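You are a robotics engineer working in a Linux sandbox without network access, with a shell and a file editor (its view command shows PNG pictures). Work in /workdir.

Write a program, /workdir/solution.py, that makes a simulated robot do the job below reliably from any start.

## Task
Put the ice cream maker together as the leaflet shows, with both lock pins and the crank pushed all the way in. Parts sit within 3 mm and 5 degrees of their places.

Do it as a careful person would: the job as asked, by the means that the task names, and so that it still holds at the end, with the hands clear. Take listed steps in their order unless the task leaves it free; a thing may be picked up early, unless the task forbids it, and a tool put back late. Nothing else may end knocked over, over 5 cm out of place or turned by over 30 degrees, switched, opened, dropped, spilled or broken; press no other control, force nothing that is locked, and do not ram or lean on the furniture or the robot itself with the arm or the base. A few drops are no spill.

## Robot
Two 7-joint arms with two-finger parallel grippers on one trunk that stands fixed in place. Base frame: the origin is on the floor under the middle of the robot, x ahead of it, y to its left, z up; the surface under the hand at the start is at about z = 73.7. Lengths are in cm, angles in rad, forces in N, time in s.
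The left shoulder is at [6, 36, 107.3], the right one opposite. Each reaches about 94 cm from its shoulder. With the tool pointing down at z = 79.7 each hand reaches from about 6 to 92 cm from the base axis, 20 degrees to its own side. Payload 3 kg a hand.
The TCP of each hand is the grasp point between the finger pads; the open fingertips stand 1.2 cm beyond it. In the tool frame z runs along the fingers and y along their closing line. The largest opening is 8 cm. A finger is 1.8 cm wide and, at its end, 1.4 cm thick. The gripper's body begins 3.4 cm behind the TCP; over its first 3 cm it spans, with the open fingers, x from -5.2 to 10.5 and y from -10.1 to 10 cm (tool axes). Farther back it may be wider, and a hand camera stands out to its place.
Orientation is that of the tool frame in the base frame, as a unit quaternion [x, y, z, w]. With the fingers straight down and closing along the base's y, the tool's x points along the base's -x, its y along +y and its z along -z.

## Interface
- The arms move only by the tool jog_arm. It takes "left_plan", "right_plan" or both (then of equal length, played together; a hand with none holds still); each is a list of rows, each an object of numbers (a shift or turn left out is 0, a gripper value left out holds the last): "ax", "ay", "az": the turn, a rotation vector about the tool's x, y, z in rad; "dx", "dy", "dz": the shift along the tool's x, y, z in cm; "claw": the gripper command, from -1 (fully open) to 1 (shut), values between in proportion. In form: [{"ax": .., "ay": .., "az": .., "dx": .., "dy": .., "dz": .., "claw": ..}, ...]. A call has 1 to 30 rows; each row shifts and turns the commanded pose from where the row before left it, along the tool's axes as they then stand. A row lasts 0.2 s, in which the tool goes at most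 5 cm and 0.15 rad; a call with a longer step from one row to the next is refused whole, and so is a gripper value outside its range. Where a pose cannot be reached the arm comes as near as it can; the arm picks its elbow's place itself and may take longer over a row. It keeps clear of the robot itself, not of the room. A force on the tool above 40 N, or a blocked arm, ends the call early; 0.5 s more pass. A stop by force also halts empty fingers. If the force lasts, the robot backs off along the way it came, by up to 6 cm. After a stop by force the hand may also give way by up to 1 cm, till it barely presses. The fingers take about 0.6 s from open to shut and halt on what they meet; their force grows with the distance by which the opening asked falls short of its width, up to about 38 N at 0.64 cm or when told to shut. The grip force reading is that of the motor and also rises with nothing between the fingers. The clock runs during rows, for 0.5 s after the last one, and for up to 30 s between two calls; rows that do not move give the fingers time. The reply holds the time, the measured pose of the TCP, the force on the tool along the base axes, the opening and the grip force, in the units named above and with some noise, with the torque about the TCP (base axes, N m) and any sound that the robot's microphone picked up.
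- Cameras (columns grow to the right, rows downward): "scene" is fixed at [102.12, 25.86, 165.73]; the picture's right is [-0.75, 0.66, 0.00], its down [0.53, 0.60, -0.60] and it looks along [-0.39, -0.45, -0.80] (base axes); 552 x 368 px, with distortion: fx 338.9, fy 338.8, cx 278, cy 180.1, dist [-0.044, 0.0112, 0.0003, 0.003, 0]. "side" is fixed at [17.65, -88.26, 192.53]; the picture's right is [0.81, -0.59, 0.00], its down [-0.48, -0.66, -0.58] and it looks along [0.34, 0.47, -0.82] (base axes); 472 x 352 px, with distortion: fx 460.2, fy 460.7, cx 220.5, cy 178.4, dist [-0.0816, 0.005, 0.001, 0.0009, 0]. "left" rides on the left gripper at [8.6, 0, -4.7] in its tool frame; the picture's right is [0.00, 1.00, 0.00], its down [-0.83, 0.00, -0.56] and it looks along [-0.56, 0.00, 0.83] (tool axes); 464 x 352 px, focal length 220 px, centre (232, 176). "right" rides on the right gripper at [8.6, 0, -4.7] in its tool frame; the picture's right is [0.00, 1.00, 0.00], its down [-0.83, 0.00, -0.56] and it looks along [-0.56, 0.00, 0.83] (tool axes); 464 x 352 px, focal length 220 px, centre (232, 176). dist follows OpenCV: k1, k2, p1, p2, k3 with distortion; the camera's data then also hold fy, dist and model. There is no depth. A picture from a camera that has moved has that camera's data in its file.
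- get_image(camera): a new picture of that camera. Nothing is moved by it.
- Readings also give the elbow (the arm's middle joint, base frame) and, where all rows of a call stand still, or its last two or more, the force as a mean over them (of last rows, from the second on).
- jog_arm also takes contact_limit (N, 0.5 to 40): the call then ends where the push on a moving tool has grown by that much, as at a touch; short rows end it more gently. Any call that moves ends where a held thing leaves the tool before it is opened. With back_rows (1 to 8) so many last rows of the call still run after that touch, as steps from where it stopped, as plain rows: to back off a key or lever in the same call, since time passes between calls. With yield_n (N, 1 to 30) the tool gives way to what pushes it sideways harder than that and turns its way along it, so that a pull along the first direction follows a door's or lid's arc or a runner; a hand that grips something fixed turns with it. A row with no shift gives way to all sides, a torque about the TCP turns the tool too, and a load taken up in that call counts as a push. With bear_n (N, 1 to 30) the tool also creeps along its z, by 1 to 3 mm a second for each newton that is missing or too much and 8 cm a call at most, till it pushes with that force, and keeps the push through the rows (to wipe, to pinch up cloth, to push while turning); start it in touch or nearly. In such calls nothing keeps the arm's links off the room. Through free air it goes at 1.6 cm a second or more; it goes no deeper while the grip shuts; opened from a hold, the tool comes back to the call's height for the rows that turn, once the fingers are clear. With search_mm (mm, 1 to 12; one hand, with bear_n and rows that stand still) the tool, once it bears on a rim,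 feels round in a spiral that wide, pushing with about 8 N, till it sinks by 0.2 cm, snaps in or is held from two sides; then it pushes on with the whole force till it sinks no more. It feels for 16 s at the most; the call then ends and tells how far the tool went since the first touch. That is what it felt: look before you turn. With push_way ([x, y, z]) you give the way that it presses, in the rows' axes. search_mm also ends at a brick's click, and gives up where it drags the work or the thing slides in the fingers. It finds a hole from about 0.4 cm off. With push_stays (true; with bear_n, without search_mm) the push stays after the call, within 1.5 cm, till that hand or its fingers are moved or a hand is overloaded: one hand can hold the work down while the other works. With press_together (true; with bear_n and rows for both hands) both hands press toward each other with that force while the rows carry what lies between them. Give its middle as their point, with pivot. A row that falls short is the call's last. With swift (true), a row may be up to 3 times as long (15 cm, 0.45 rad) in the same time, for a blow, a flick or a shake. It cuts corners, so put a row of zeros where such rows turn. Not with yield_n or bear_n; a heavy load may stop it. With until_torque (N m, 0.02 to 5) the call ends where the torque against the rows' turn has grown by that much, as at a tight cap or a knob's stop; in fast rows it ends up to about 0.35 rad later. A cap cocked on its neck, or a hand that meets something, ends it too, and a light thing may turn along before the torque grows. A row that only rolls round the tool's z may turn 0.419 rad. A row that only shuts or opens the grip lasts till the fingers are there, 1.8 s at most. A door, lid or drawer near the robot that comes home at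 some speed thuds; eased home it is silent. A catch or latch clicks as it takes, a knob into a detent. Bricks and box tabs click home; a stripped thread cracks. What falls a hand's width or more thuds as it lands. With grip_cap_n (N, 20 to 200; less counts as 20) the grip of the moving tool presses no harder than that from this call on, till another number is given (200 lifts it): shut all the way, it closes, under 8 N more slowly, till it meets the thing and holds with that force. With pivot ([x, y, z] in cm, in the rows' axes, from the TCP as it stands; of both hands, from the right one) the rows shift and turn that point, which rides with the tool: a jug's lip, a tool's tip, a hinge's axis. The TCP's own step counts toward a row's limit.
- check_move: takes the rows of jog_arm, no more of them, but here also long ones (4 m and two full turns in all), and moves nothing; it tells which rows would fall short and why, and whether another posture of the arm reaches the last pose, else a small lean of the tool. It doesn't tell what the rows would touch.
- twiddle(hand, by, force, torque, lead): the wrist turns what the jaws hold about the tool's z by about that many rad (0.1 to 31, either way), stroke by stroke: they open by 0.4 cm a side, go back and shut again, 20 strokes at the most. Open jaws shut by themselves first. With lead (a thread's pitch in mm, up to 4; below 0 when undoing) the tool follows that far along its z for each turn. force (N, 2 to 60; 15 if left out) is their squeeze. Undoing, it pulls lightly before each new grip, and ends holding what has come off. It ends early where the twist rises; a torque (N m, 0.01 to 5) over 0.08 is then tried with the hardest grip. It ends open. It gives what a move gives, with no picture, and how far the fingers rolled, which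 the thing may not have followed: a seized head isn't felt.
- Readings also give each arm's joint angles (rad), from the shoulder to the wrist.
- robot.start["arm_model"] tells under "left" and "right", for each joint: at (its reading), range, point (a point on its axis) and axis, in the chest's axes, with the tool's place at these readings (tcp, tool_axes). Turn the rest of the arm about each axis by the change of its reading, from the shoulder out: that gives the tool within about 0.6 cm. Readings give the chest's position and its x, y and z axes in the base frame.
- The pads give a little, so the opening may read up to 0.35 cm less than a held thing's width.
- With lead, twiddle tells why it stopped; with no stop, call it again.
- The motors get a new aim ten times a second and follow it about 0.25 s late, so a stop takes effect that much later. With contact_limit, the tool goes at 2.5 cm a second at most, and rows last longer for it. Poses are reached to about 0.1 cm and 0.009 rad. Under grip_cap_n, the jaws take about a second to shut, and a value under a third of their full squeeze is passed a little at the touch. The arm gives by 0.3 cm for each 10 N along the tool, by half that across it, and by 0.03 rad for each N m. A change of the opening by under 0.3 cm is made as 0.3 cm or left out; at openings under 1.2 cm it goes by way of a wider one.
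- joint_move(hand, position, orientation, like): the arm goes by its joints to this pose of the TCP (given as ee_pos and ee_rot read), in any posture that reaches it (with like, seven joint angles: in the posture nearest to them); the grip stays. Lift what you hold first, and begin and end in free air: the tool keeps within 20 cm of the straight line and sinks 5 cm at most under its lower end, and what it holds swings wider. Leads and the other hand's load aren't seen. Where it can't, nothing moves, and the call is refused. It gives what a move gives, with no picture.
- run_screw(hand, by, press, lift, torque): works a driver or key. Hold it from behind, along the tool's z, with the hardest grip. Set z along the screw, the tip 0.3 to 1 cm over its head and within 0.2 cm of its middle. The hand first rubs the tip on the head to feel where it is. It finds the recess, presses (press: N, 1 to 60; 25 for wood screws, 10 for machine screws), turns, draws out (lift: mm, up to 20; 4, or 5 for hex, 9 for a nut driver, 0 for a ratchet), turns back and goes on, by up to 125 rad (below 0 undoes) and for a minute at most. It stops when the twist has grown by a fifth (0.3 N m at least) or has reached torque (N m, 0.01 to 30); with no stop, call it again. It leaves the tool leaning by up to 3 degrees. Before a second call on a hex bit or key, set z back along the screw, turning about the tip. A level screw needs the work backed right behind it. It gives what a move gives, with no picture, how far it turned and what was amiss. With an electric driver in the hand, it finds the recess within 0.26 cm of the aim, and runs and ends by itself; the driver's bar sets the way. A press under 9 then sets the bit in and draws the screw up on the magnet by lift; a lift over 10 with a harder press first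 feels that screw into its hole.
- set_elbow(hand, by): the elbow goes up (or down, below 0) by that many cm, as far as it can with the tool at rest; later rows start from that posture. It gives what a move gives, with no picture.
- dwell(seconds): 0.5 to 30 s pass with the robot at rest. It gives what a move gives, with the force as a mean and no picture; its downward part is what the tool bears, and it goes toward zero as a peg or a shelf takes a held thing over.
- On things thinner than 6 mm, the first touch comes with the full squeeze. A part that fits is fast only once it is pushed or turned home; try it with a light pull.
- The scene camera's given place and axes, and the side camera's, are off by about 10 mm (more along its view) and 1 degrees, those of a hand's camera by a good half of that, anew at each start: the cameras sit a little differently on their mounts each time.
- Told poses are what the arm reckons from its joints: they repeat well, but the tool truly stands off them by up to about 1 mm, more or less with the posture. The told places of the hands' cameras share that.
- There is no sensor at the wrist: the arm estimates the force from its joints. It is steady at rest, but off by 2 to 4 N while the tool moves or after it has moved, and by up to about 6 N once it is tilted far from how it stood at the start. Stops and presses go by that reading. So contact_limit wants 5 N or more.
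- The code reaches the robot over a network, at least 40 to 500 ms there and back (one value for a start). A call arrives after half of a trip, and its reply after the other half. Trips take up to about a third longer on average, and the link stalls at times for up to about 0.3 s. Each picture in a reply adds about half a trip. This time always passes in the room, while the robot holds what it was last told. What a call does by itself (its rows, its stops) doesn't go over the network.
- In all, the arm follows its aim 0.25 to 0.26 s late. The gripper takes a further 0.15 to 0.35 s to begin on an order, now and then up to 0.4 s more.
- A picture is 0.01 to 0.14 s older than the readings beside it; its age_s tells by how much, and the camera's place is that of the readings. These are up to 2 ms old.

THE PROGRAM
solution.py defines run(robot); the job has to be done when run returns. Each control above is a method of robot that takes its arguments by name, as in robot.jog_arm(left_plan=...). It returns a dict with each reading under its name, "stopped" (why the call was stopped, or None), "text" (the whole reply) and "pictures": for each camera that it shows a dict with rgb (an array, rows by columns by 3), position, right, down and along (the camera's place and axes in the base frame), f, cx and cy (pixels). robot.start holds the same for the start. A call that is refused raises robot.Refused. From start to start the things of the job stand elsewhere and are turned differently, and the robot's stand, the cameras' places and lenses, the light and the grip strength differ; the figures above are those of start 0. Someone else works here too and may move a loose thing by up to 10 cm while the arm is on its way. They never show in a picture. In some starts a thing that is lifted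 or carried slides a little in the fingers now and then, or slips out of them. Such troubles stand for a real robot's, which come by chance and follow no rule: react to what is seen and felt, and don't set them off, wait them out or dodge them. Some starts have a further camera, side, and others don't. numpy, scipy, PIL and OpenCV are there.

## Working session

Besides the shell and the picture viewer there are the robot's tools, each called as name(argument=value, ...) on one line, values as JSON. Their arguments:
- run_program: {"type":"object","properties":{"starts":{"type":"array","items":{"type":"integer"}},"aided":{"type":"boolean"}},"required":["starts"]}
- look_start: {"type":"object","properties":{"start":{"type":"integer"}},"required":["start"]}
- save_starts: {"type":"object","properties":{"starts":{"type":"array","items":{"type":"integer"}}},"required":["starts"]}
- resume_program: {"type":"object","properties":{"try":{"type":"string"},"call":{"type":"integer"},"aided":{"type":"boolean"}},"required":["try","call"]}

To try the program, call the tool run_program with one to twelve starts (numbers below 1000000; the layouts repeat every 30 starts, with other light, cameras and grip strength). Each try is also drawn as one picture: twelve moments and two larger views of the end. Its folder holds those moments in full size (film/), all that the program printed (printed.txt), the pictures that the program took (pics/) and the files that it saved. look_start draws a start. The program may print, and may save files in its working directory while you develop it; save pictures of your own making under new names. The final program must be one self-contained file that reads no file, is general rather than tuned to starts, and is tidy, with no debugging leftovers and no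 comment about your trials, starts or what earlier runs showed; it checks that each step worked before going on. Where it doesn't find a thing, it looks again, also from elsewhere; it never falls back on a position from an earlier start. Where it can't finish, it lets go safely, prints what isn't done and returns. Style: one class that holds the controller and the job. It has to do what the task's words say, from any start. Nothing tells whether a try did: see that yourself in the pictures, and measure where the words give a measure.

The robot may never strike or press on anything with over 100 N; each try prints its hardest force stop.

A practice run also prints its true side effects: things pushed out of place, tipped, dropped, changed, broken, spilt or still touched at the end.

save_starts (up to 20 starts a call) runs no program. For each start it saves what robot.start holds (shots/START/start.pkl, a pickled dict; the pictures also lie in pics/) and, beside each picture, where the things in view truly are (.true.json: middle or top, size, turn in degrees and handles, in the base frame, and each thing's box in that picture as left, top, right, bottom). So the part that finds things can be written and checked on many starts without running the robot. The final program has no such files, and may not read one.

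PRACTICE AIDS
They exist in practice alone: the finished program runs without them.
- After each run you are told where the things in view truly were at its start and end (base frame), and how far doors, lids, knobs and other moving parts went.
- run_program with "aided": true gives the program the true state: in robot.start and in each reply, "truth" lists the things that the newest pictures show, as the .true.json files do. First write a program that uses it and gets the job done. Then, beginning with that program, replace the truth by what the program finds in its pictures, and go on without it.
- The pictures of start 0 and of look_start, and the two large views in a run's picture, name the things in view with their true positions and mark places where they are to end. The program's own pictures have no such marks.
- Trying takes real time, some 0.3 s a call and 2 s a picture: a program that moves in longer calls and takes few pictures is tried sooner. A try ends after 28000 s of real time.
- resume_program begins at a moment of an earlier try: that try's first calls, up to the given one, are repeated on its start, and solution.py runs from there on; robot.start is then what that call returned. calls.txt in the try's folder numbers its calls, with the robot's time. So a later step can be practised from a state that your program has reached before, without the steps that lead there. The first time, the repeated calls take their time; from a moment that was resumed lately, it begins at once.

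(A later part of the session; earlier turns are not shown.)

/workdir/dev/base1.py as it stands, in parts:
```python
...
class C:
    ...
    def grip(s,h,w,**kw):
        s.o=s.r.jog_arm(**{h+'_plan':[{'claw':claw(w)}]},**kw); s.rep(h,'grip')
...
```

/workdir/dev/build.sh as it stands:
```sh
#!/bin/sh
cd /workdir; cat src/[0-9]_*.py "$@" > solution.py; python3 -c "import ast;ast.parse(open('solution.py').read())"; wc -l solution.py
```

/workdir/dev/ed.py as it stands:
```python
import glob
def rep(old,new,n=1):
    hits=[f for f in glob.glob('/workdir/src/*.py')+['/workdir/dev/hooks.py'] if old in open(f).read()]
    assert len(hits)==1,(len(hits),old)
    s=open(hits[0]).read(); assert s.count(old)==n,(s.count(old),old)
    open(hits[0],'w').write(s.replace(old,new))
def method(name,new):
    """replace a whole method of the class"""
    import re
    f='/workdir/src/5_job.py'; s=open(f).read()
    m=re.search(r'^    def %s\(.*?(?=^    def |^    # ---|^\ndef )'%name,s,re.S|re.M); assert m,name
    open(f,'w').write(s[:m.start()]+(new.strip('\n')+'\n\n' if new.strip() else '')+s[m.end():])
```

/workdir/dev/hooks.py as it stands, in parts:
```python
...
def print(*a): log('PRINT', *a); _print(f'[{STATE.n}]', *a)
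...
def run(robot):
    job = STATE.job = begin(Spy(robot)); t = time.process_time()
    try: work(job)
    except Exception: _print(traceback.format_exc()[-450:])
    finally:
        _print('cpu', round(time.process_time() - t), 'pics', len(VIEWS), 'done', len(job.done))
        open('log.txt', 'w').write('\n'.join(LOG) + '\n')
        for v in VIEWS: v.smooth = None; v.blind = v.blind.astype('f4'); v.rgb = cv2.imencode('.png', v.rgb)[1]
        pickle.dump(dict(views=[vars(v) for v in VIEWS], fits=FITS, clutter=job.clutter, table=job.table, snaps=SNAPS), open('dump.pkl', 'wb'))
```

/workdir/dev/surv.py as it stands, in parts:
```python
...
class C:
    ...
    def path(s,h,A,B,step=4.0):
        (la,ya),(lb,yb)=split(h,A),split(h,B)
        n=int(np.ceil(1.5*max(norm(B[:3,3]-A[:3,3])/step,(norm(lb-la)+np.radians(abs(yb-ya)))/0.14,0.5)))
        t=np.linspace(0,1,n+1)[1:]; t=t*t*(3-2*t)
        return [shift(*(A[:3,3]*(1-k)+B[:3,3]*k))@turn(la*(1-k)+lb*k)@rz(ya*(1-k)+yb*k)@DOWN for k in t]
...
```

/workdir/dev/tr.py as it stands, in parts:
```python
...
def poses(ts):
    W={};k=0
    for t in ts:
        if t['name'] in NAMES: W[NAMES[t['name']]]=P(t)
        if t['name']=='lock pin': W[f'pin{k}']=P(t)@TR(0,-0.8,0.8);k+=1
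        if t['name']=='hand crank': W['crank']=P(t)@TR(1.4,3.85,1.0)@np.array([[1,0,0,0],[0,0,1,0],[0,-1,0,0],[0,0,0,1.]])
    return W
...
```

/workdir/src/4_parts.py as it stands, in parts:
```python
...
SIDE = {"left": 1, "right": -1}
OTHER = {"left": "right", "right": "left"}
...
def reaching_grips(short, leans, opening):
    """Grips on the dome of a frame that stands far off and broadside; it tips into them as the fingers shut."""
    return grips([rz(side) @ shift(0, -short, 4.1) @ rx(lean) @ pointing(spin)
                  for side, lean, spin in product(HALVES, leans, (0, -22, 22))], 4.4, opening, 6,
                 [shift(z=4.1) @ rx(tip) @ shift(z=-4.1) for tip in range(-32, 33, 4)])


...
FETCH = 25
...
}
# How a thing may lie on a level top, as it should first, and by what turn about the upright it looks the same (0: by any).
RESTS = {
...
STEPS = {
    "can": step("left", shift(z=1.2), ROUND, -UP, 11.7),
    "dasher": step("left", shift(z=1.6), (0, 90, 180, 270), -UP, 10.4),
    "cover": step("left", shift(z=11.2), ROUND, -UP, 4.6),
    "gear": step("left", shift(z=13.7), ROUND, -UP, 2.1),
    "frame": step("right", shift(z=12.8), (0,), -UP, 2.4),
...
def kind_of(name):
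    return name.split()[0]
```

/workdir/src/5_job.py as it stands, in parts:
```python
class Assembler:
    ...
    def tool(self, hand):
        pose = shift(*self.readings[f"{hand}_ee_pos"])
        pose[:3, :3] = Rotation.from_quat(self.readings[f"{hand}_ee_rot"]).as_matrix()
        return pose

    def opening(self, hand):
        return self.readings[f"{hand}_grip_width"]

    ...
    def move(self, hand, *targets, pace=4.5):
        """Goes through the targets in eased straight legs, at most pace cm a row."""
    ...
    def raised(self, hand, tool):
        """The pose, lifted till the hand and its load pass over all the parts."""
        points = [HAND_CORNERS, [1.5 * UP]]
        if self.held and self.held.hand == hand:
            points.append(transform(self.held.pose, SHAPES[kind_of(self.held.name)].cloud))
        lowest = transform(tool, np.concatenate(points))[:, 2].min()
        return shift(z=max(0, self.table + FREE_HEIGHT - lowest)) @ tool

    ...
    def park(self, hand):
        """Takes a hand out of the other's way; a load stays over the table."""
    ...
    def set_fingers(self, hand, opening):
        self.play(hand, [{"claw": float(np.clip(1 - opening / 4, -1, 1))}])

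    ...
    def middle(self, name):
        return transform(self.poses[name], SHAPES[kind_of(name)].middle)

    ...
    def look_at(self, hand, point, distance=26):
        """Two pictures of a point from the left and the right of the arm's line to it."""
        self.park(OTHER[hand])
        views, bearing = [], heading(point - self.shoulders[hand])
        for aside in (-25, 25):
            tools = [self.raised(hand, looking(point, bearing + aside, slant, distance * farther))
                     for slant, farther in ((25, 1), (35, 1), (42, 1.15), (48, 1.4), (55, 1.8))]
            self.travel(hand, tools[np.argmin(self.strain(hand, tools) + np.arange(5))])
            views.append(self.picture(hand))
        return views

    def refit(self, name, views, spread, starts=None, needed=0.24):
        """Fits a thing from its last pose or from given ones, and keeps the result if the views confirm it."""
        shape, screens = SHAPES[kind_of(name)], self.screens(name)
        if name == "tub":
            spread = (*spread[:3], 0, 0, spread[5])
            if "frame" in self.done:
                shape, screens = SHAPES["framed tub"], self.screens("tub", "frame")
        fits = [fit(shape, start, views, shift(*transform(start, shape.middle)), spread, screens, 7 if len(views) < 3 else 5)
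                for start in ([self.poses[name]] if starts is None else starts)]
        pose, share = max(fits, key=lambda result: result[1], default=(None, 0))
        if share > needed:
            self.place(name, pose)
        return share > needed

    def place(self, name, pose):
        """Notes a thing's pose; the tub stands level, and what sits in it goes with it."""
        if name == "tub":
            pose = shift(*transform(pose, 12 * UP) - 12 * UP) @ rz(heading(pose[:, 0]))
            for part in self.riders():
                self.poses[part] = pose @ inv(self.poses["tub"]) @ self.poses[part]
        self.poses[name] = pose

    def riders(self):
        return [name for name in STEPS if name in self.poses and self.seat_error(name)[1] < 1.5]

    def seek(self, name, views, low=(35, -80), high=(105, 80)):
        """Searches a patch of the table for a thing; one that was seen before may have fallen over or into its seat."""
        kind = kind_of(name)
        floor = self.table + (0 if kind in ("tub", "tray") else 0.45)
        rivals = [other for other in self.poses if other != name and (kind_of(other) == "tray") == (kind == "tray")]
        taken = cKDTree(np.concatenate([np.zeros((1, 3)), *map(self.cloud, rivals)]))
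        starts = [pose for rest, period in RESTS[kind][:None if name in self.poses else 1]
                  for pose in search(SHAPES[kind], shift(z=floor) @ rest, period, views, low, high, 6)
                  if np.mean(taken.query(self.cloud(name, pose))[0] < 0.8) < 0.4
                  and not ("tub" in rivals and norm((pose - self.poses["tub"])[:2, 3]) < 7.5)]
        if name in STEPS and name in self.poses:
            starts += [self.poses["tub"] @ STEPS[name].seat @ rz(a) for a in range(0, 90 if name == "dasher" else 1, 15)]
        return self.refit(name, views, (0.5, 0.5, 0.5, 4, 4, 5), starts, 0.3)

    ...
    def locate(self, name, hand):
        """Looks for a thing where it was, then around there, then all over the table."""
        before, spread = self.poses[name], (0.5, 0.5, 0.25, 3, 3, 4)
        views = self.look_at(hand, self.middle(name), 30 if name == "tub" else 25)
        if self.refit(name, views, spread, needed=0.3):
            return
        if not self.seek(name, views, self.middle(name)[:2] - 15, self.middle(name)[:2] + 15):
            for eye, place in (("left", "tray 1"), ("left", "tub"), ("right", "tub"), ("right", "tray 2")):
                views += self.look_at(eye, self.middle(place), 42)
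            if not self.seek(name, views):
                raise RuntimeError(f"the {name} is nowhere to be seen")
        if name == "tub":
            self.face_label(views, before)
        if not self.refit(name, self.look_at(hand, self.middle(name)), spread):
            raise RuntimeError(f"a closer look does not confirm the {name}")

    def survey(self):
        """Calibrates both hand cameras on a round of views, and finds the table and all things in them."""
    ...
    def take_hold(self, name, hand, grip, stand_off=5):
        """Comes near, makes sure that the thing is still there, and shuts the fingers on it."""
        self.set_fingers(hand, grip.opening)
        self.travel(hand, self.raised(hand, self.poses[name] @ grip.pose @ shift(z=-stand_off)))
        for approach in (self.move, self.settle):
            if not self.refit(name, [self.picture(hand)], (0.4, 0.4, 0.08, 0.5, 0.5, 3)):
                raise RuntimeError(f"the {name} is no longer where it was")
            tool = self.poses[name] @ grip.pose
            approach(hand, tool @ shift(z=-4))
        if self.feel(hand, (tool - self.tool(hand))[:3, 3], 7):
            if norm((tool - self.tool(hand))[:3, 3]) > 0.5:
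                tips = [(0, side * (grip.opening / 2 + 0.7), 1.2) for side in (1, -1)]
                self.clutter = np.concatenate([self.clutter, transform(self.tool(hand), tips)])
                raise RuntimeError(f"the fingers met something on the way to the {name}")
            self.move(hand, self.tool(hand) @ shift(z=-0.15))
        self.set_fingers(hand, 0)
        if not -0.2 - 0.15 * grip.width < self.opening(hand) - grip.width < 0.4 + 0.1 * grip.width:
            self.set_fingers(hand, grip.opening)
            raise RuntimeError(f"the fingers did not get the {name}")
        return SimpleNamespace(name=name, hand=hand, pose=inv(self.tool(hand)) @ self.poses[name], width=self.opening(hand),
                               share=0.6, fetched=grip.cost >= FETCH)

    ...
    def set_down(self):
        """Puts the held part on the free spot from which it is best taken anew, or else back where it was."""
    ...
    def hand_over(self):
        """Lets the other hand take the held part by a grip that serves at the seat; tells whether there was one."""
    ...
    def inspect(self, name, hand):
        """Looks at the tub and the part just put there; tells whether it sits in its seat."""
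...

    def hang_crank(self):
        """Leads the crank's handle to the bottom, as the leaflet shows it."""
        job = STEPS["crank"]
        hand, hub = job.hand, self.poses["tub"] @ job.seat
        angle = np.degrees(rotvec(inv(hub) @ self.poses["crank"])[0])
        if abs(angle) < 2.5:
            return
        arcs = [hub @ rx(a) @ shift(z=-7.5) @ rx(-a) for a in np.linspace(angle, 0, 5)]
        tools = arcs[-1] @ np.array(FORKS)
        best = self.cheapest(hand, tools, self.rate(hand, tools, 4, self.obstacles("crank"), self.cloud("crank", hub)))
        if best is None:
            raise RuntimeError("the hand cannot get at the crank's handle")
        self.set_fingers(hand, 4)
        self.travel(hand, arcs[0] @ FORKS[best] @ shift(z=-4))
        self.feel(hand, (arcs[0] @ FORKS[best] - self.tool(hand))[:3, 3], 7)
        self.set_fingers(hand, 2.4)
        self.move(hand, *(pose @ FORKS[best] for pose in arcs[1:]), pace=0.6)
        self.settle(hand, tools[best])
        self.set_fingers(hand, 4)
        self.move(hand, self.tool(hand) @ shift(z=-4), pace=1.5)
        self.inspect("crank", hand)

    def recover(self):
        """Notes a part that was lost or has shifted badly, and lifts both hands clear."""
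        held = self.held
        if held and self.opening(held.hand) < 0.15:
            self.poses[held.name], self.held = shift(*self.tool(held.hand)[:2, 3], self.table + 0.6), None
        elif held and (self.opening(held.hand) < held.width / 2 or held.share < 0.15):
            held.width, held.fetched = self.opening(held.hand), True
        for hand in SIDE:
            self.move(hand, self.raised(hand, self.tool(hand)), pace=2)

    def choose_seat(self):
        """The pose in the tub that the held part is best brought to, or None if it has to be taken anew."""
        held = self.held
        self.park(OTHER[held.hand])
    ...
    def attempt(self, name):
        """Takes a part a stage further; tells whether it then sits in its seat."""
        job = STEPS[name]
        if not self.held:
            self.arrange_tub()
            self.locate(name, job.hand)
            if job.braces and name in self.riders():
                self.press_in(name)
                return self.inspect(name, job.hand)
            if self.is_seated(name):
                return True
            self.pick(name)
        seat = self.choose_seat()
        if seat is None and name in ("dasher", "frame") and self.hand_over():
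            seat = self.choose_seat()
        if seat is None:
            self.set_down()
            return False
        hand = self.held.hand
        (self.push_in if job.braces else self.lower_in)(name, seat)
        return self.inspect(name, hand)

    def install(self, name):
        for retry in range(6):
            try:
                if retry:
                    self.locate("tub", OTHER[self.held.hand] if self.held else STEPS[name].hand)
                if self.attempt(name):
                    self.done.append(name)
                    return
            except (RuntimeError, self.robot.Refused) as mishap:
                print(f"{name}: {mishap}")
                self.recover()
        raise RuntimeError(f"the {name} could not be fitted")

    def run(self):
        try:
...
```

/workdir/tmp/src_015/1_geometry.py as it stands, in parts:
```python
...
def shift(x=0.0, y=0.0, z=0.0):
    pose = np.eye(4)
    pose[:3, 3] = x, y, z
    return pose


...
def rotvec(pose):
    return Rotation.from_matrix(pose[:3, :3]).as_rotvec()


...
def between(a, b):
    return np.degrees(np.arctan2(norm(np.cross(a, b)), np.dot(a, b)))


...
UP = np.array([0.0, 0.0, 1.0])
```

```bash
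cd /workdir && export OMP_NUM_THREADS=1 && cat > tmp/e.py <<'E'
import sys; sys.path.insert(0,'dev')
from ed import *
rep('''# How a thing may lie on a level top''','''# The share of a thing's edges that pictures must confirm for it to be found beyond doubt.
SURE = {"tray": 0.36, "tub": 0.3, "can": 0.45, "dasher": 0.36, "cover": 0.45, "gear": 0.29, "frame": 0.34, "pin": 0.3, "crank": 0.36}
# How a thing may lie on a level top''')
rep('def refit(self, name, views, spread, starts=None, needed=0.24):','def refit(self, name, views, spread, starts=None, sure=False):')
rep('''        if share > needed:
            self.place(name, pose)
        return share > needed
''','''        confirmed = share > SURE[kind_of(name)] * (1 if sure else 0.8)
        if confirmed:
            self.place(name, pose)
        return confirmed
''')
rep('def seek(self, name, views, low=(35, -80), high=(105, 80)):','def seek(self, name, views, low=(35, -80), high=(105, 80), sure=False):')
rep('starts, 0.3)','starts, sure)')
rep('if self.refit(name, views, spread, needed=0.3):','if self.refit(name, views, spread, sure=True):')
rep('self.middle(name)[:2] + 15):','self.middle(name)[:2] + 15, sure=True):')
rep('if not self.refit(name, self.look_at(hand, self.middle(name)), spread):','if not self.refit(name, self.look_at(hand, self.middle(name)), spread, sure=name in self.riders()):')
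rep('''            if not self.seek(name, views):
                for hand, side in SIDE.items():''','''            if not self.seek(name, views, sure=True):
                for hand, side in SIDE.items():''')
rep('''            self.park(OTHER[hand])
            own = []
''','''            self.park(OTHER[hand])
            self.set_fingers(hand, 8)
            own = []
''')
rep('(0, -22, 22))], 4.4, opening, 6,','(0, -22, 22))], 4.2, opening, 6,')
rep('''        if not -0.2 - 0.15 * grip.width < self.opening(hand) - grip.width < 0.4 + 0.1 * grip.width:
''','''        excess = self.opening(hand) - grip.width
        if not -0.2 - 0.15 * grip.width < excess < 0.4 + 0.15 * grip.width:
''')
rep('share=0.6, fetched=grip.cost >= FETCH)','share=0.6, mishaps=0, fetched=grip.cost >= FETCH or excess > 0.35)')
method('recover','''
    def recover(self):
        """Notes a part that was lost or is badly held, and lifts both hands clear."""
        held = self.held
        if held and self.opening(held.hand) < 0.15:
            self.poses[held.name], self.held = shift(*self.tool(held.hand)[:2, 3], self.table + 0.6), None
        elif held:
            held.mishaps += 1
            if held.mishaps > 1 or held.share < 0.15 or self.opening(held.hand) < held.width / 2:
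                held.width, held.fetched = self.opening(held.hand), True
        for hand in SIDE:
            self.move(hand, self.raised(hand, self.tool(hand)), pace=2)
''')
rep('''        if seat is None and name in ("dasher", "frame") and self.hand_over():''','''        lay_flat = name in ("dasher", "frame") and between(self.poses[name][:3, 2], UP) > 45
        if seat is None and lay_flat and self.hand_over():''')
rep('for retry in range(6):','for retry in range(8):')
method('run','''
    def withdraw(self):
        """Puts down what is still held and takes both hands away."""
        for _ in range(3):
            try:
                if self.held:
                    self.set_down()
                for hand in SIDE:
                    self.park(hand)
                return
            except (RuntimeError, self.robot.Refused) as mishap:
                print(f"Withdrawing: {mishap}")
                self.recover()

    def run(self):
        try:
            self.survey()
            for name in STEPS:
                self.install(name)
            self.hang_crank()
        except (RuntimeError, self.robot.Refused) as mishap:
            print(f"Stopped: {mishap}. Not done: {', '.join(name for name in STEPS if name not in self.done)}")
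        self.withdraw()
''')
E
python3 tmp/e.py && tail -30 src/5_job.py && grep -h "set_fingers 1 " runs/01[56]*/log.txt | grep take_hold | awk '{for(i=1;i<=NF;i++) if($i=="w" && $(i+2)>15) printf "%.1f\n", $(i+1)}' | sort -n | uniq -c | tr '\n' ';'
```

```text
                print(f"{name}: {mishap}")
                self.recover()
        raise RuntimeError(f"the {name} could not be fitted")

    def withdraw(self):
        """Puts down what is still held and takes both hands away."""
        for _ in range(3):
            try:
                if self.held:
                    self.set_down()
                for hand in SIDE:
                    self.park(hand)
                return
            except (RuntimeError, self.robot.Refused) as mishap:
                print(f"Withdrawing: {mishap}")
                self.recover()

    def run(self):
        try:
            self.survey()
            for name in STEPS:
                self.install(name)
            self.hang_crank()
        except (RuntimeError, self.robot.Refused) as mishap:
            print(f"Stopped: {mishap}. Not done: {', '.join(name for name in STEPS if name not in self.done)}")
        self.withdraw()


def run(robot):
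    Assembler(robot).run()
      1 0.0;     10 0.3;      9 0.4;     26 0.8;      3 0.9;     10 1.0;      4 1.1;     10 1.2;      3 1.4;     26 1.5;      4 2.2;     13 2.3;      8 4.0;     23 4.1;      2 4.2;      1 4.3;      1 4.5;
```

```bash
cd /workdir && export OMP_NUM_THREADS=1 && cat > tmp/e.py <<'E'
import sys; sys.path.insert(0,'dev')
from ed import *
method('install','''
    def install(self, name):
        for retry in range(8):
            try:
                if retry:
                    self.recover()
                    self.locate("tub", OTHER[self.held.hand] if self.held else STEPS[name].hand)
                if self.attempt(name) and (name != "crank" or self.hang_crank()):
                    self.done.append(name)
                    return
            except (RuntimeError, self.robot.Refused) as mishap:
                print(f"{name}: {mishap}")
        raise RuntimeError(f"the {name} could not be fitted")
''')
method('withdraw','''
    def withdraw(self):
        """Puts down what is still held and takes both hands away."""
        for _ in range(3):
            try:
                self.recover()
                if self.held:
                    self.set_down()
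                for hand in SIDE:
                    self.park(hand)
                return
            except (RuntimeError, self.robot.Refused) as mishap:
                print(f"withdrawing: {mishap}")
''')
rep('''    def hang_crank(self):
        """Leads the crank's handle to the bottom, as the leaflet shows it."""
        job = STEPS["crank"]
        hand, hub = job.hand, self.poses["tub"] @ job.seat
        angle = np.degrees(rotvec(inv(hub) @ self.poses["crank"])[0])
        if abs(angle) < 2.5:
            return
''','''    def crank_angle(self):
        return np.degrees(rotvec(inv(self.poses["tub"] @ STEPS["crank"].seat) @ self.poses["crank"])[0])

    def hang_crank(self):
        """Leads the crank's handle to the bottom, as the leaflet shows it; tells whether it then hangs there."""
        job = STEPS["crank"]
        hand, hub, angle = job.hand, self.poses["tub"] @ job.seat, self.crank_angle()
        if abs(angle) < 2.5:
            return True
''')
rep('''        self.inspect("crank", hand)
''','''        return self.inspect("crank", hand) and abs(self.crank_angle()) < 3
''')
E
python3 tmp/e.py && sh dev/build.sh dev/hooks.py
```

```text
1426 solution.py
```

run_program(starts=[191,193,195,196,197,199,200,201,202,204,205,208], aided=true)

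```text
start 191: the program ran to its end; ended at 36 s after 16 calls; force stops 0; side effects: none; picture: runs/019_start191/film.png
truly, at the start (base frame, cm): ice cream tub middle [77.6, 18.4, 80.6], turned -144.0 degrees; cream can middle [59.2, 53.8, 79.0], turned -8.0 degrees; dasher middle [63.6, 40.7, 80.7], turned -79.0 degrees; can cover middle [76.7, 56.8, 74.9], turned 83.0 degrees; drive gear middle [77.9, 43.4, 74.2], turned -79.0 degrees; gear frame middle [90.1, -16.5, 76.3], turned 163.0 degrees; lock pin middle [65.7, -6.4, 74.4], turned -71.0 degrees; lock pin middle [67.6, -12.1, 74.4], turned -71.0 degrees; hand crank middle [73.8, -15.1, 74.6], turned -71.0 degrees; can tray middle [69.8, 48.5, 74.5], turned -79.0 degrees; gear tray middle [76.7, -11.7, 73.8], turned -71.0 degrees
truly, at the end (base frame, cm): ice cream tub middle [77.6, 18.4, 80.6], turned -144.0 degrees; cream can middle [59.2, 53.8, 79.0], turned -8.0 degrees; dasher middle [63.6, 40.7, 80.7], turned -79.0 degrees; can cover middle [76.7, 56.8, 74.9], turned 83.0 degrees; drive gear middle [77.9, 43.4, 74.2], turned -79.0 degrees; gear frame middle [90.1, -16.5, 76.3], turned 163.0 degrees; lock pin middle [65.7, -6.4, 74.4], turned -71.0 degrees; lock pin middle [67.6, -12.1, 74.4], turned -71.0 degrees; hand crank middle [73.8, -15.1, 74.6], turned -71.0 degrees
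 [fit(PADS, shift(z=z), views, SAME, (0.3, 0.3, 0.3, 0, 0, 0)) for z in np.arange(-1.2, 1.3, 0.6)]
            ~~~^^^^^^^^^^^^^^^^^^^^^^^^^^^^^^^^^^^^^^^^^^^^^^^^^^^^^^^^^
  File "solution.py", line 1387, in fit
    r = _fit(shape, pose, views, axes, spread, blind, reach); k = next(k for k in SHAPES if SHAPES[k] is shape)
                                                                  ~~~~^^^^^^^^^^^^^^^^^^^^^^^^^^^^^^^^^^^^^^^^^
StopIteration

cpu 1 pics 7 done 0

start 193: the program ran to its end; ended at 35 s after 16 calls; force stops 0; side effects: none; picture: runs/019_start193/film.png
truly, at the start (base frame, cm): ice cream tub middle [79.6, -0.3, 82.5], turned -129.0 degrees; cream can middle [68.4, 38.3, 80.9], turned 117.0 degrees; dasher middle [70.2, 26.5, 82.6], turned -95.0 degrees; can cover middle [82.2, 37.0, 76.8], turned 117.0 degrees; drive gear middle [84.6, 25.2, 76.1], turned -95.0 degrees; gear frame middle [85.3, -40.9, 78.2], turned -84.0 degrees; lock pin middle [67.0, -23.2, 76.3], turned -89.0 degrees; lock pin middle [67.1, -29.2, 76.3], turned -89.0 degrees; hand crank middle [72.0, -33.9, 76.5], turned -89.0 degrees; can tray middle [78.2, 32.3, 76.3], turned -95.0 degrees; gear tray middle [75.8, -31.6, 75.7], turned -89.0 degrees
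truly, at the end (base frame, cm): ice cream tub middle [79.6, -0.3, 82.5], turned -129.0 degrees; cream can middle [68.4, 38.3, 80.9], turned 117.0 degrees; dasher middle [70.2, 26.5, 82.6], turned -95.0 degrees; can cover middle [82.2, 37.0, 76.8], turned 117.0 degrees; drive gear middle [84.6, 25.2, 76.1], turned -95.0 degrees; gear frame middle [85.3, -40.9, 78.2], turned -84.0 degrees; lock pin middle [67.0, -23.2, 76.3], turned -89.0 degrees; lock pin middle [67.1, -29.2, 76.3], turned -89.0 degrees; hand crank middle [72.0, -33.9, 76.5], turned -89.0 degrees
 [fit(PADS, shift(z=z), views, SAME, (0.3, 0.3, 0.3, 0, 0, 0)) for z in np.arange(-1.2, 1.3, 0.6)]
            ~~~^^^^^^^^^^^^^^^^^^^^^^^^^^^^^^^^^^^^^^^^^^^^^^^^^^^^^^^^^
  File "solution.py", line 1387, in fit
    r = _fit(shape, pose, views, axes, spread, blind, reach); k = next(k for k in SHAPES if SHAPES[k] is shape)
                                                                  ~~~~^^^^^^^^^^^^^^^^^^^^^^^^^^^^^^^^^^^^^^^^^
StopIteration

cpu 2 pics 7 done 0

start 195: the program ran to its end; ended at 32 s after 16 calls; force stops 0; side effects: none; picture: runs/019_start195/film.png
truly, at the start (base frame, cm): ice cream tub middle [80.6, 0.2, 80.7], turned 79.0 degrees; cream can middle [66.4, 35.1, 79.1], turned 5.0 degrees; dasher middle [64.7, 25.9, 80.8], turned -86.0 degrees; can cover middle [80.9, 38.0, 74.9], turned -54.0 degrees; drive gear middle [79.1, 27.0, 74.3], turned -86.0 degrees; gear frame middle [85.4, -33.9, 76.6], turned -87.0 degrees; lock pin middle [71.6, -19.1, 74.5], turned -101.0 degrees; lock pin middle [70.4, -25.0, 74.5], turned -101.0 degrees; hand crank middle [74.2, -30.6, 74.7], turned -101.0 degrees; can tray middle [71.7, 32.9, 74.5], turned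 -86.0 degrees
truly, at the end (base frame, cm): ice cream tub middle [80.6, 0.2, 80.7], turned 79.0 degrees; cream can middle [66.4, 35.1, 79.1], turned 5.0 degrees; dasher middle [64.7, 25.9, 80.8], turned -86.0 degrees; can cover middle [80.9, 38.0, 74.9], turned -54.0 degrees; drive gear middle [79.1, 27.0, 74.3], turned -86.0 degrees; gear frame middle [85.4, -33.9, 76.6], turned -87.0 degrees; lock pin middle [71.6, -19.1, 74.5], turned -101.0 degrees; lock pin middle [70.4, -25.0, 74.5], turned -101.0 degrees; hand crank middle [74.2, -30.6, 74.7], turned -101.0 degrees
 [fit(PADS, shift(z=z), views, SAME, (0.3, 0.3, 0.3, 0, 0, 0)) for z in np.arange(-1.2, 1.3, 0.6)]
            ~~~^^^^^^^^^^^^^^^^^^^^^^^^^^^^^^^^^^^^^^^^^^^^^^^^^^^^^^^^^
  File "solution.py", line 1387, in fit
    r = _fit(shape, pose, views, axes, spread, blind, reach); k = next(k for k in SHAPES if SHAPES[k] is shape)
                                                                  ~~~~^^^^^^^^^^^^^^^^^^^^^^^^^^^^^^^^^^^^^^^^^
StopIteration

cpu 2 pics 7 done 0

start 196: the program ran to its end; ended at 35 s after 16 calls; force stops 0; side effects: none; picture: runs/019_start196/film.png
truly, at the start (base frame, cm): ice cream tub middle [77.0, 17.7, 82.5], turned -45.0 degrees; cream can middle [55.7, 51.8, 80.9], turned -75.0 degrees; dasher middle [58.3, 39.6, 82.6], turned -75.0 degrees; can cover middle [67.4, 55.9, 76.7], turned 21.0 degrees; drive gear middle [72.4, 43.2, 76.1], turned -75.0 degrees; gear frame middle [83.2, -23.1, 78.1], turned -103.0 degrees; lock pin middle [65.4, -6.2, 76.3], turned -85.0 degrees; lock pin middle [65.9, -12.2, 76.3], turned -85.0 degrees; hand crank middle [71.2, -16.5, 76.5], turned -85.0 degrees; gear tray middle [74.8, -13.9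, 75.6], turned -85.0 degrees; can tray middle [64.0, 47.8, 76.3], turned -75.0 degrees
truly, at the end (base frame, cm): ice cream tub middle [77.0, 17.7, 82.5], turned -45.0 degrees; cream can middle [55.7, 51.8, 80.9], turned -75.0 degrees; dasher middle [58.3, 39.6, 82.6], turned -75.0 degrees; can cover middle [67.4, 55.9, 76.7], turned 21.0 degrees; drive gear middle [72.4, 43.2, 76.1], turned -75.0 degrees; gear frame middle [83.2, -23.1, 78.1], turned -103.0 degrees; lock pin middle [65.4, -6.2, 76.3], turned -85.0 degrees; lock pin middle [65.9, -12.2, 76.3], turned -85.0 degrees; hand crank middle [71.2, -16.5, 76.5], turned -85.0 degrees; gear tray middle [74.8, -13.9, 75.6], turned -85.0 degrees
 [fit(PADS, shift(z=z), views, SAME, (0.3, 0.3, 0.3, 0, 0, 0)) for z in np.arange(-1.2, 1.3, 0.6)]
            ~~~^^^^^^^^^^^^^^^^^^^^^^^^^^^^^^^^^^^^^^^^^^^^^^^^^^^^^^^^^
  File "solution.py", line 1387, in fit
    r = _fit(shape, pose, views, axes, spread, blind, reach); k = next(k for k in SHAPES if SHAPES[k] is shape)
                                                                  ~~~~^^^^^^^^^^^^^^^^^^^^^^^^^^^^^^^^^^^^^^^^^
StopIteration

cpu 1 pics 7 done 0

start 197: the program ran to its end; ended at 35 s after 16 calls; force stops 0; side effects: none; picture: runs/019_start197/film.png
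truly, at the start (base frame, cm): ice cream tub middle [81.4, 8.0, 81.9], turned 41.0 degrees; cream can middle [64.8, 46.6, 80.3], turned -5.0 degrees; dasher middle [68.0, 32.7, 82.0], turned -72.0 degrees; can cover middle [79.1, 51.2, 76.1], turned 78.0 degrees; drive gear middle [81.8, 37.2, 75.5], turned -72.0 degrees; gear frame middle [89.6, -21.1, 77.8], turned 91.0 degrees; lock pin middle [75.3, -12.9, 75.7], turned -91.0 degrees; lock pin middle [75.2, -18.9, 75.7], turned -91.0 degrees; hand crank middle [80.0, -23.7, 75.9], turned -91.0 degrees; can tray middle [73.1, 41.2, 75.7], turned -72.0 degrees
truly, at the end (base frame, cm): ice cream tub middle [81.4, 8.0, 81.9], turned 41.0 degrees; cream can middle [64.8, 46.6, 80.3], turned -5.0 degrees; dasher middle [68.0, 32.7, 82.0], turned -72.0 degrees; can cover middle [79.1, 51.2, 76.1], turned 78.0 degrees; drive gear middle [81.8, 37.2, 75.5], turned -72.0 degrees; gear frame middle [89.6, -21.1, 77.8], turned 91.0 degrees; lock pin middle [75.3, -12.9, 75.7], turned -91.0 degrees; lock pin middle [75.2, -18.9, 75.7], turned -91.0 degrees; hand crank middle [80.0, -23.7, 75.9], turned -91.0 degrees
 [fit(PADS, shift(z=z), views, SAME, (0.3, 0.3, 0.3, 0, 0, 0)) for z in np.arange(-1.2, 1.3, 0.6)]
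            ~~~^^^^^^^^^^^^^^^^^^^^^^^^^^^^^^^^^^^^^^^^^^^^^^^^^^^^^^^^^
  File "solution.py", line 1387, in fit
    r = _fit(shape, pose, views, axes, spread, blind, reach); k = next(k for k in SHAPES if SHAPES[k] is shape)
                                                                  ~~~~^^^^^^^^^^^^^^^^^^^^^^^^^^^^^^^^^^^^^^^^^
StopIteration

cpu 2 pics 7 done 0

start 199: the program ran to its end; ended at 33 s after 16 calls; force stops 0; side effects: none; picture: runs/019_start199/film.png
truly, at the start (base frame, cm): ice cream tub middle [77.7, 14.1, 81.6], turned -150.0 degrees; cream can middle [63.4, 53.2, 80.0], turned -85.0 degrees; dasher middle [64.1, 40.7, 81.7], turned -85.0 degrees; can cover middle [75.9, 51.7, 75.9], turned 155.0 degrees; drive gear middle [78.6, 42.1, 75.2], turned -85.0 degrees; gear frame middle [81.7, -17.3, 77.5], turned -99.0 degrees; lock pin middle [66.0, -6.2, 75.4], turned -99.0 degrees; lock pin middle [65.1, -12.1, 75.4], turned -99.0 degrees; hand crank middle [69.1, -17.7, 75.6], turned -99.0 degrees; gear tray middle [73.3, -16.0, 74.8], turned -99.0 degrees; can tray middle [71.0, 47.9, 75.5], turned -85.0 degrees
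truly, at the end (base frame, cm): ice cream tub middle [77.7, 14.1, 81.6], turned -150.0 degrees; cream can middle [63.4, 53.2, 80.0], turned -85.0 degrees; dasher middle [64.1, 40.7, 81.7], turned -85.0 degrees; can cover middle [75.9, 51.7, 75.9], turned 155.0 degrees; drive gear middle [78.6, 42.1, 75.2], turned -85.0 degrees; gear frame middle [81.7, -17.3, 77.5], turned -99.0 degrees; lock pin middle [66.0, -6.2, 75.4], turned -99.0 degrees; lock pin middle [65.1, -12.1, 75.4], turned -99.0 degrees; hand crank middle [69.1, -17.7, 75.6], turned -99.0 degrees; gear tray middle [73.3, -16.0, 74.8], turned -99.0 degrees
 [fit(PADS, shift(z=z), views, SAME, (0.3, 0.3, 0.3, 0, 0, 0)) for z in np.arange(-1.2, 1.3, 0.6)]
            ~~~^^^^^^^^^^^^^^^^^^^^^^^^^^^^^^^^^^^^^^^^^^^^^^^^^^^^^^^^^
  File "solution.py", line 1387, in fit
    r = _fit(shape, pose, views, axes, spread, blind, reach); k = next(k for k in SHAPES if SHAPES[k] is shape)
                                                                  ~~~~^^^^^^^^^^^^^^^^^^^^^^^^^^^^^^^^^^^^^^^^^
StopIteration

cpu 2 pics 7 done 0

start 200: the program ran to its end; ended at 33 s after 16 calls; force stops 0; side effects: none; picture: runs/019_start200/film.png
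truly, at the start (base frame, cm): ice cream tub middle [83.5, 16.2, 81.8], turned 123.0 degrees; cream can middle [60.6, 46.8, 80.2], turned 68.0 degrees; dasher middle [70.5, 37.4, 81.9], turned -55.0 degrees; can cover middle [71.8, 56.0, 76.0], turned -137.0 degrees; drive gear middle [82.4, 45.7, 75.4], turned -55.0 degrees; gear frame middle [93.5, -16.2, 77.4], turned -81.0 degrees; lock pin middle [71.7, -7.7, 75.6], turned -71.0 degrees; lock pin middle [73.6, -13.4, 75.6], turned -71.0 degrees; hand crank middle [79.8, -16.3, 75.8], turned -71.0 degrees; can tray middle [73.0, 47.0, 75.6], turned -55.0 degrees; gear tray middle [82.7, -12.9, 74.9], turned -71.0 degrees
truly, at the end (base frame, cm): ice cream tub middle [83.5, 16.2, 81.8], turned 123.0 degrees; cream can middle [60.6, 46.8, 80.2], turned 68.0 degrees; dasher middle [70.5, 37.4, 81.9], turned -55.0 degrees; can cover middle [71.8, 56.0, 76.0], turned -137.0 degrees; drive gear middle [82.4, 45.7, 75.4], turned -55.0 degrees; gear frame middle [93.5, -16.2, 77.4], turned -81.0 degrees; lock pin middle [71.7, -7.7, 75.6], turned -71.0 degrees; lock pin middle [73.6, -13.4, 75.6], turned -71.0 degrees; hand crank middle [79.8, -16.3, 75.8], turned -71.0 degrees
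 [fit(PADS, shift(z=z), views, SAME, (0.3, 0.3, 0.3, 0, 0, 0)) for z in np.arange(-1.2, 1.3, 0.6)]
            ~~~^^^^^^^^^^^^^^^^^^^^^^^^^^^^^^^^^^^^^^^^^^^^^^^^^^^^^^^^^
  File "solution.py", line 1387, in fit
    r = _fit(shape, pose, views, axes, spread, blind, reach); k = next(k for k in SHAPES if SHAPES[k] is shape)
                                                                  ~~~~^^^^^^^^^^^^^^^^^^^^^^^^^^^^^^^^^^^^^^^^^
StopIteration

cpu 2 pics 7 done 0

start 201: the program ran to its end; ended at 34 s after 16 calls; force stops 0; side effects: none; picture: runs/019_start201/film.png
truly, at the start (base frame, cm): ice cream tub middle [79.8, 6.6, 81.7], turned -65.0 degrees; cream can middle [77.3, 48.7, 80.1], turned -49.0 degrees; dasher middle [76.0, 33.5, 81.8], turned -101.0 degrees; can cover middle [90.2, 43.3, 75.9], turned 179.0 degrees; drive gear middle [90.2, 30.8, 75.3], turned -101.0 degrees; gear frame middle [83.2, -27.3, 77.6], turned -94.0 degrees; lock pin middle [66.6, -17.6, 75.5], turned -94.0 degrees; lock pin middle [66.2, -23.6, 75.5], turned -94.0 degrees; hand crank middle [70.7, -28.7, 75.7], turned -94.0 degrees; gear tray middle [74.7, -26.7, 74.8], turned -94.0 degrees
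truly, at the end (base frame, cm): ice cream tub middle [79.8, 6.6, 81.7], turned -65.0 degrees; cream can middle [77.3, 48.7, 80.1], turned -49.0 degrees; dasher middle [76.0, 33.5, 81.8], turned -101.0 degrees; can cover middle [90.2, 43.3, 75.9], turned 179.0 degrees; drive gear middle [90.2, 30.8, 75.3], turned -101.0 degrees; gear frame middle [83.2, -27.3, 77.6], turned -94.0 degrees; lock pin middle [66.6, -17.6, 75.5], turned -94.0 degrees; lock pin middle [66.2, -23.6, 75.5], turned -94.0 degrees; hand crank middle [70.7, -28.7, 75.7], turned -94.0 degrees
 [fit(PADS, shift(z=z), views, SAME, (0.3, 0.3, 0.3, 0, 0, 0)) for z in np.arange(-1.2, 1.3, 0.6)]
            ~~~^^^^^^^^^^^^^^^^^^^^^^^^^^^^^^^^^^^^^^^^^^^^^^^^^^^^^^^^^
  File "solution.py", line 1387, in fit
    r = _fit(shape, pose, views, axes, spread, blind, reach); k = next(k for k in SHAPES if SHAPES[k] is shape)
                                                                  ~~~~^^^^^^^^^^^^^^^^^^^^^^^^^^^^^^^^^^^^^^^^^
StopIteration

cpu 1 pics 7 done 0

start 202: the program ran to its end; ended at 38 s after 16 calls; force stops 0; side effects: none; picture: runs/019_start202/film.png
truly, at the start (base frame, cm): ice cream tub middle [78.1, -10.3, 81.5], turned -63.0 degrees; cream can middle [73.4, 29.8, 79.9], turned -52.0 degrees; dasher middle [74.1, 15.2, 81.6], turned -88.0 degrees; can cover middle [86.1, 27.4, 75.7], turned 95.0 degrees; drive gear middle [88.6, 15.7, 75.1], turned -88.0 degrees; gear frame middle [74.2, -48.5, 77.1], turned -108.0 degrees; lock pin middle [64.6, -28.5, 75.3], turned -107.0 degrees; lock pin middle [62.9, -34.2, 75.3], turned -107.0 degrees; hand crank middle [66.1, -40.2, 75.5], turned -107.0 degrees; gear tray middle [70.5, -39.1, 74.6],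 turned -107.0 degrees; can tray middle [81.4, 21.9, 75.3], turned -88.0 degrees
truly, at the end (base frame, cm): ice cream tub middle [78.1, -10.3, 81.5], turned -63.0 degrees; cream can middle [73.4, 29.8, 79.9], turned -52.0 degrees; dasher middle [74.1, 15.2, 81.6], turned -88.0 degrees; can cover middle [86.1, 27.4, 75.7], turned 95.0 degrees; drive gear middle [88.6, 15.7, 75.1], turned -88.0 degrees; gear frame middle [74.2, -48.5, 77.1], turned -108.0 degrees; lock pin middle [64.6, -28.5, 75.3], turned -107.0 degrees; lock pin middle [62.9, -34.2, 75.3], turned -107.0 degrees; hand crank middle [66.1, -40.2, 75.5], turned -107.0 degrees
 [fit(PADS, shift(z=z), views, SAME, (0.3, 0.3, 0.3, 0, 0, 0)) for z in np.arange(-1.2, 1.3, 0.6)]
            ~~~^^^^^^^^^^^^^^^^^^^^^^^^^^^^^^^^^^^^^^^^^^^^^^^^^^^^^^^^^
  File "solution.py", line 1387, in fit
    r = _fit(shape, pose, views, axes, spread, blind, reach); k = next(k for k in SHAPES if SHAPES[k] is shape)
                                                                  ~~~~^^^^^^^^^^^^^^^^^^^^^^^^^^^^^^^^^^^^^^^^^
StopIteration

cpu 2 pics 7 done 0

start 204: the program ran to its end; ended at 34 s after 16 calls; force stops 0; side effects: none; picture: runs/019_start204/film.png
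truly, at the start (base frame, cm): ice cream tub middle [81.3, 7.4, 82.5], turned -40.0 degrees; cream can middle [71.4, 44.6, 80.9], turned -88.0 degrees; dasher middle [71.4, 32.1, 82.6], turned -88.0 degrees; can cover middle [85.4, 44.6, 76.8], turned -88.0 degrees; drive gear middle [85.9, 32.6, 76.1], turned -88.0 degrees; gear frame middle [80.9, -22.7, 78.4], turned -94.0 degrees; lock pin middle [64.4, -13.0, 76.3], turned -94.0 degrees; lock pin middle [64.0, -18.9, 76.3], turned -94.0 degrees; hand crank middle [68.5, -24.1, 76.5], turned -94.0 degrees; gear tray middle [72.5, -22.1, 75.7], turned -94.0 degrees
truly, at the end (base frame, cm): ice cream tub middle [81.3, 7.4, 82.5], turned -40.0 degrees; cream can middle [71.4, 44.6, 80.9], turned -88.0 degrees; dasher middle [71.4, 32.1, 82.6], turned -88.0 degrees; can cover middle [85.4, 44.6, 76.8], turned -88.0 degrees; drive gear middle [85.9, 32.6, 76.1], turned -88.0 degrees; gear frame middle [80.9, -22.7, 78.4], turned -94.0 degrees; lock pin middle [64.4, -13.0, 76.3], turned -94.0 degrees; lock pin middle [64.0, -18.9, 76.3], turned -94.0 degrees; hand crank middle [68.5, -24.1, 76.5], turned -94.0 degrees
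 [fit(PADS, shift(z=z), views, SAME, (0.3, 0.3, 0.3, 0, 0, 0)) for z in np.arange(-1.2, 1.3, 0.6)]
            ~~~^^^^^^^^^^^^^^^^^^^^^^^^^^^^^^^^^^^^^^^^^^^^^^^^^^^^^^^^^
  File "solution.py", line 1387, in fit
    r = _fit(shape, pose, views, axes, spread, blind, reach); k = next(k for k in SHAPES if SHAPES[k] is shape)
                                                                  ~~~~^^^^^^^^^^^^^^^^^^^^^^^^^^^^^^^^^^^^^^^^^
StopIteration

cpu 1 pics 7 done 0

start 205: the program ran to its end; ended at 38 s after 16 calls; force stops 0; side effects: none; picture: runs/019_start205/film.png
truly, at the start (base frame, cm): ice cream tub middle [73.5, -18.7, 82.3], turned 170.0 degrees; cream can middle [74.6, 24.4, 80.7], turned 81.0 degrees; dasher middle [73.2, 9.3, 82.4], turned -92.0 degrees; can cover middle [86.5, 18.2, 76.6], turned 67.0 degrees; drive gear middle [87.7, 8.9, 75.9], turned -92.0 degrees; gear frame middle [76.0, -44.2, 78.2], turned -102.0 degrees; lock pin middle [60.9, -32.4, 76.1], turned -102.0 degrees; lock pin middle [59.7, -38.2, 76.1], turned -102.0 degrees; hand crank middle [63.4, -43.9, 76.3], turned -102.0 degrees; gear tray middle [67.7, -42.5, 75.5], turned -102.0 degrees
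truly, at the end (base frame, cm): ice cream tub middle [73.5, -18.7, 82.3], turned 170.0 degrees; cream can middle [74.6, 24.4, 80.7], turned 81.0 degrees; dasher middle [73.2, 9.3, 82.4], turned -92.0 degrees; can cover middle [86.5, 18.2, 76.6], turned 67.0 degrees; drive gear middle [87.7, 8.9, 75.9], turned -92.0 degrees; gear frame middle [76.0, -44.2, 78.2], turned -102.0 degrees; lock pin middle [60.9, -32.4, 76.1], turned -102.0 degrees; lock pin middle [59.7, -38.2, 76.1], turned -102.0 degrees; hand crank middle [63.4, -43.9, 76.3], turned -102.0 degrees; can tray middle [80.9, 15.6, 76.1], turned -92.0 degrees
 [fit(PADS, shift(z=z), views, SAME, (0.3, 0.3, 0.3, 0, 0, 0)) for z in np.arange(-1.2, 1.3, 0.6)]
            ~~~^^^^^^^^^^^^^^^^^^^^^^^^^^^^^^^^^^^^^^^^^^^^^^^^^^^^^^^^^
  File "solution.py", line 1387, in fit
    r = _fit(shape, pose, views, axes, spread, blind, reach); k = next(k for k in SHAPES if SHAPES[k] is shape)
                                                                  ~~~~^^^^^^^^^^^^^^^^^^^^^^^^^^^^^^^^^^^^^^^^^
StopIteration

cpu 1 pics 7 done 0

start 208: the program ran to its end; ended at 34 s after 16 calls; force stops 0; side effects: none; picture: runs/019_start208/film.png
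truly, at the start (base frame, cm): ice cream tub middle [76.8, 0.4, 80.9], turned -37.0 degrees; cream can middle [62.4, 36.6, 79.3], turned -126.0 degrees; dasher middle [64.3, 24.7, 81.0], turned -94.0 degrees; can cover middle [77.4, 37.9, 75.1], turned 180.0 degrees; drive gear middle [78.7, 23.6, 74.5], turned -94.0 degrees; gear frame middle [85.7, -31.7, 76.8], turned -85.0 degrees; lock pin middle [67.8, -24.6, 74.7], turned -85.0 degrees; lock pin middle [68.3, -30.6, 74.7], turned -85.0 degrees; hand crank middle [73.5, -35.0, 74.9], turned -85.0 degrees; gear tray middle [77.2, -32.4, 74.0], turned -85.0 degrees; can tray middle [72.2, 30.7, 74.7], turned -94.0 degrees
truly, at the end (base frame, cm): ice cream tub middle [76.8, 0.4, 80.9], turned -37.0 degrees; cream can middle [62.4, 36.6, 79.3], turned -126.0 degrees; dasher middle [64.3, 24.7, 81.0], turned -94.0 degrees; can cover middle [77.4, 37.9, 75.1], turned 180.0 degrees; drive gear middle [78.7, 23.6, 74.5], turned -94.0 degrees; gear frame middle [85.7, -31.7, 76.8], turned -85.0 degrees; lock pin middle [67.8, -24.6, 74.7], turned -85.0 degrees; lock pin middle [68.3, -30.6, 74.7], turned -85.0 degrees; hand crank middle [73.5, -35.0, 74.9], turned -85.0 degrees; can tray middle [72.2, 30.7, 74.7], turned -94.0 degrees
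 [fit(PADS, shift(z=z), views, SAME, (0.3, 0.3, 0.3, 0, 0, 0)) for z in np.arange(-1.2, 1.3, 0.6)]
            ~~~^^^^^^^^^^^^^^^^^^^^^^^^^^^^^^^^^^^^^^^^^^^^^^^^^^^^^^^^^
  File "solution.py", line 1387, in fit
    r = _fit(shape, pose, views, axes, spread, blind, reach); k = next(k for k in SHAPES if SHAPES[k] is shape)
                                                                  ~~~~^^^^^^^^^^^^^^^^^^^^^^^^^^^^^^^^^^^^^^^^^
StopIteration

cpu 2 pics 7 done 0
```

```bash
cd /workdir && rm -rf runs/019_* && sed -i "s/k = next(k for k in SHAPES if SHAPES\[k\] is shape)/k = next((k for k in SHAPES if SHAPES[k] is shape), 'pads')/" dev/hooks.py && sed -i "s/_print(traceback.format_exc()\[-450:\])/log(traceback.format_exc()); _print(traceback.format_exc()[-100:])/" dev/hooks.py && sh dev/build.sh dev/hooks.py; df -h /workdir | tail -1
```

```text
1426 solution.py
/dev/vda        252G  4.2G   77G   6% /
```

run_program(starts=[191,200], aided=true)

```text
start 191: the program ran to its end; ended at 1624 s after 755 calls; force stops 0; side effects: icecream tub on the floor; picture: runs/020_start191/film.png
truly, at the start (base frame, cm): ice cream tub middle [77.6, 18.4, 80.6], turned -144.0 degrees; cream can middle [59.2, 53.8, 79.0], turned -8.0 degrees; dasher middle [63.6, 40.7, 80.7], turned -79.0 degrees; can cover middle [76.7, 56.8, 74.9], turned 83.0 degrees; drive gear middle [77.9, 43.4, 74.2], turned -79.0 degrees; gear frame middle [90.1, -16.5, 76.3], turned 163.0 degrees; lock pin middle [65.7, -6.4, 74.4], turned -71.0 degrees; lock pin middle [67.6, -12.1, 74.4], turned -71.0 degrees; hand crank middle [73.8, -15.1, 74.6], turned -71.0 degrees; can tray middle [69.8, 48.5, 74.5], turned -79.0 degrees; gear tray middle [76.7, -11.7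, 73.8], turned -71.0 degrees
truly, at the end (base frame, cm): ice cream tub middle [32.8, 15.5, 6.3], turned 91.0 degrees; cream can middle [33.7, 15.5, 6.0], turned 93.0 degrees; dasher middle [31.3, 15.5, 6.1], turned 67.0 degrees; can cover middle [27.7, 15.5, 6.3], turned -160.0 degrees; drive gear middle [25.9, 15.6, 6.4], turned 87.0 degrees; gear frame middle [24.7, 15.6, 6.7], turned 91.0 degrees; lock pin middle [26.3, 23.3, 4.0], turned 74.0 degrees; lock pin middle [26.6, 8.7, 11.0], turned 108.0 degrees; hand crank middle [74.3, 1.0, 75.1], turned 96.0 degrees
[64] can: the can is no longer where it was
[499] crank: the crank missed its hole
[530] crank: the crank missed its hole
[533] crank: the crank slipped out of the fingers
[572] crank: no hand can get at the crank
[661] crank: no hand can get at the crank
[718] crank: the left arm was stopped: stopped in row 12 (left hand): the held thing left the tool; the commanded pose is now the measured one
[727] crank: the left arm was stopped: stopped in row 7 (left hand): the held thing left the tool; the commanded pose is now the measured one
[752] crank: the tub is nowhere to be seen
[752] Stopped: the crank could not be fitted. Not done: crank
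cpu 170 pics 217 done 7

start 200: the program ran to its end; ended at 596 s after 289 calls; force stops 0; side effects: icecream frame is still touched; picture: runs/020_start200/film.png
truly, at the start (base frame, cm): ice cream tub middle [83.5, 16.2, 81.8], turned 123.0 degrees; cream can middle [60.6, 46.8, 80.2], turned 68.0 degrees; dasher middle [70.5, 37.4, 81.9], turned -55.0 degrees; can cover middle [71.8, 56.0, 76.0], turned -137.0 degrees; drive gear middle [82.4, 45.7, 75.4], turned -55.0 degrees; gear frame middle [93.5, -16.2, 77.4], turned -81.0 degrees; lock pin middle [71.7, -7.7, 75.6], turned -71.0 degrees; lock pin middle [73.6, -13.4, 75.6], turned -71.0 degrees; hand crank middle [79.8, -16.3, 75.8], turned -71.0 degrees; can tray middle [73.0, 47.0, 75.6], turned -55.0 degrees; gear tray middle [82.7, -12.9, 74.9], turned -71.0 degrees
truly, at the end (base frame, cm): ice cream tub middle [67.8, 10.9, 81.8], turned -42.0 degrees; cream can middle [67.7, 10.9, 80.8], turned 63.0 degrees; dasher middle [67.8, 10.9, 82.9], turned -129.0 degrees; can cover middle [67.8, 10.9, 86.6], turned -179.0 degrees; drive gear middle [67.8, 10.7, 88.5], turned -128.0 degrees; gear frame middle [72.6, -20.9, 99.1], turned -39.0 degrees; lock pin middle [71.7, -7.7, 75.6], turned -71.0 degrees; lock pin middle [73.7, -13.4, 75.6], turned -71.0 degrees; hand crank middle [79.9, -16.3, 75.8], turned -71.0 degrees; gear tray middle [82.7, -12.9, 74.9], turned -71.0 degrees
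[220] frame: the frame does not go in
[240] frame: the frame does not go in
[248] frame: there is no place to put the frame down
[255] frame: there is no place to put the frame down
[262] frame: there is no place to put the frame down
[269] frame: there is no place to put the frame down
[276] frame: there is no place to put the frame down
[283] frame: there is no place to put the frame down
[283] Stopped: the frame could not be fitted. Not done: frame, pin 1, pin 2, crank
[285] withdrawing: there is no place to put the frame down
[287] withdrawing: there is no place to put the frame down
[289] withdrawing: there is no place to put the frame down
cpu 81 pics 83 done 4
```

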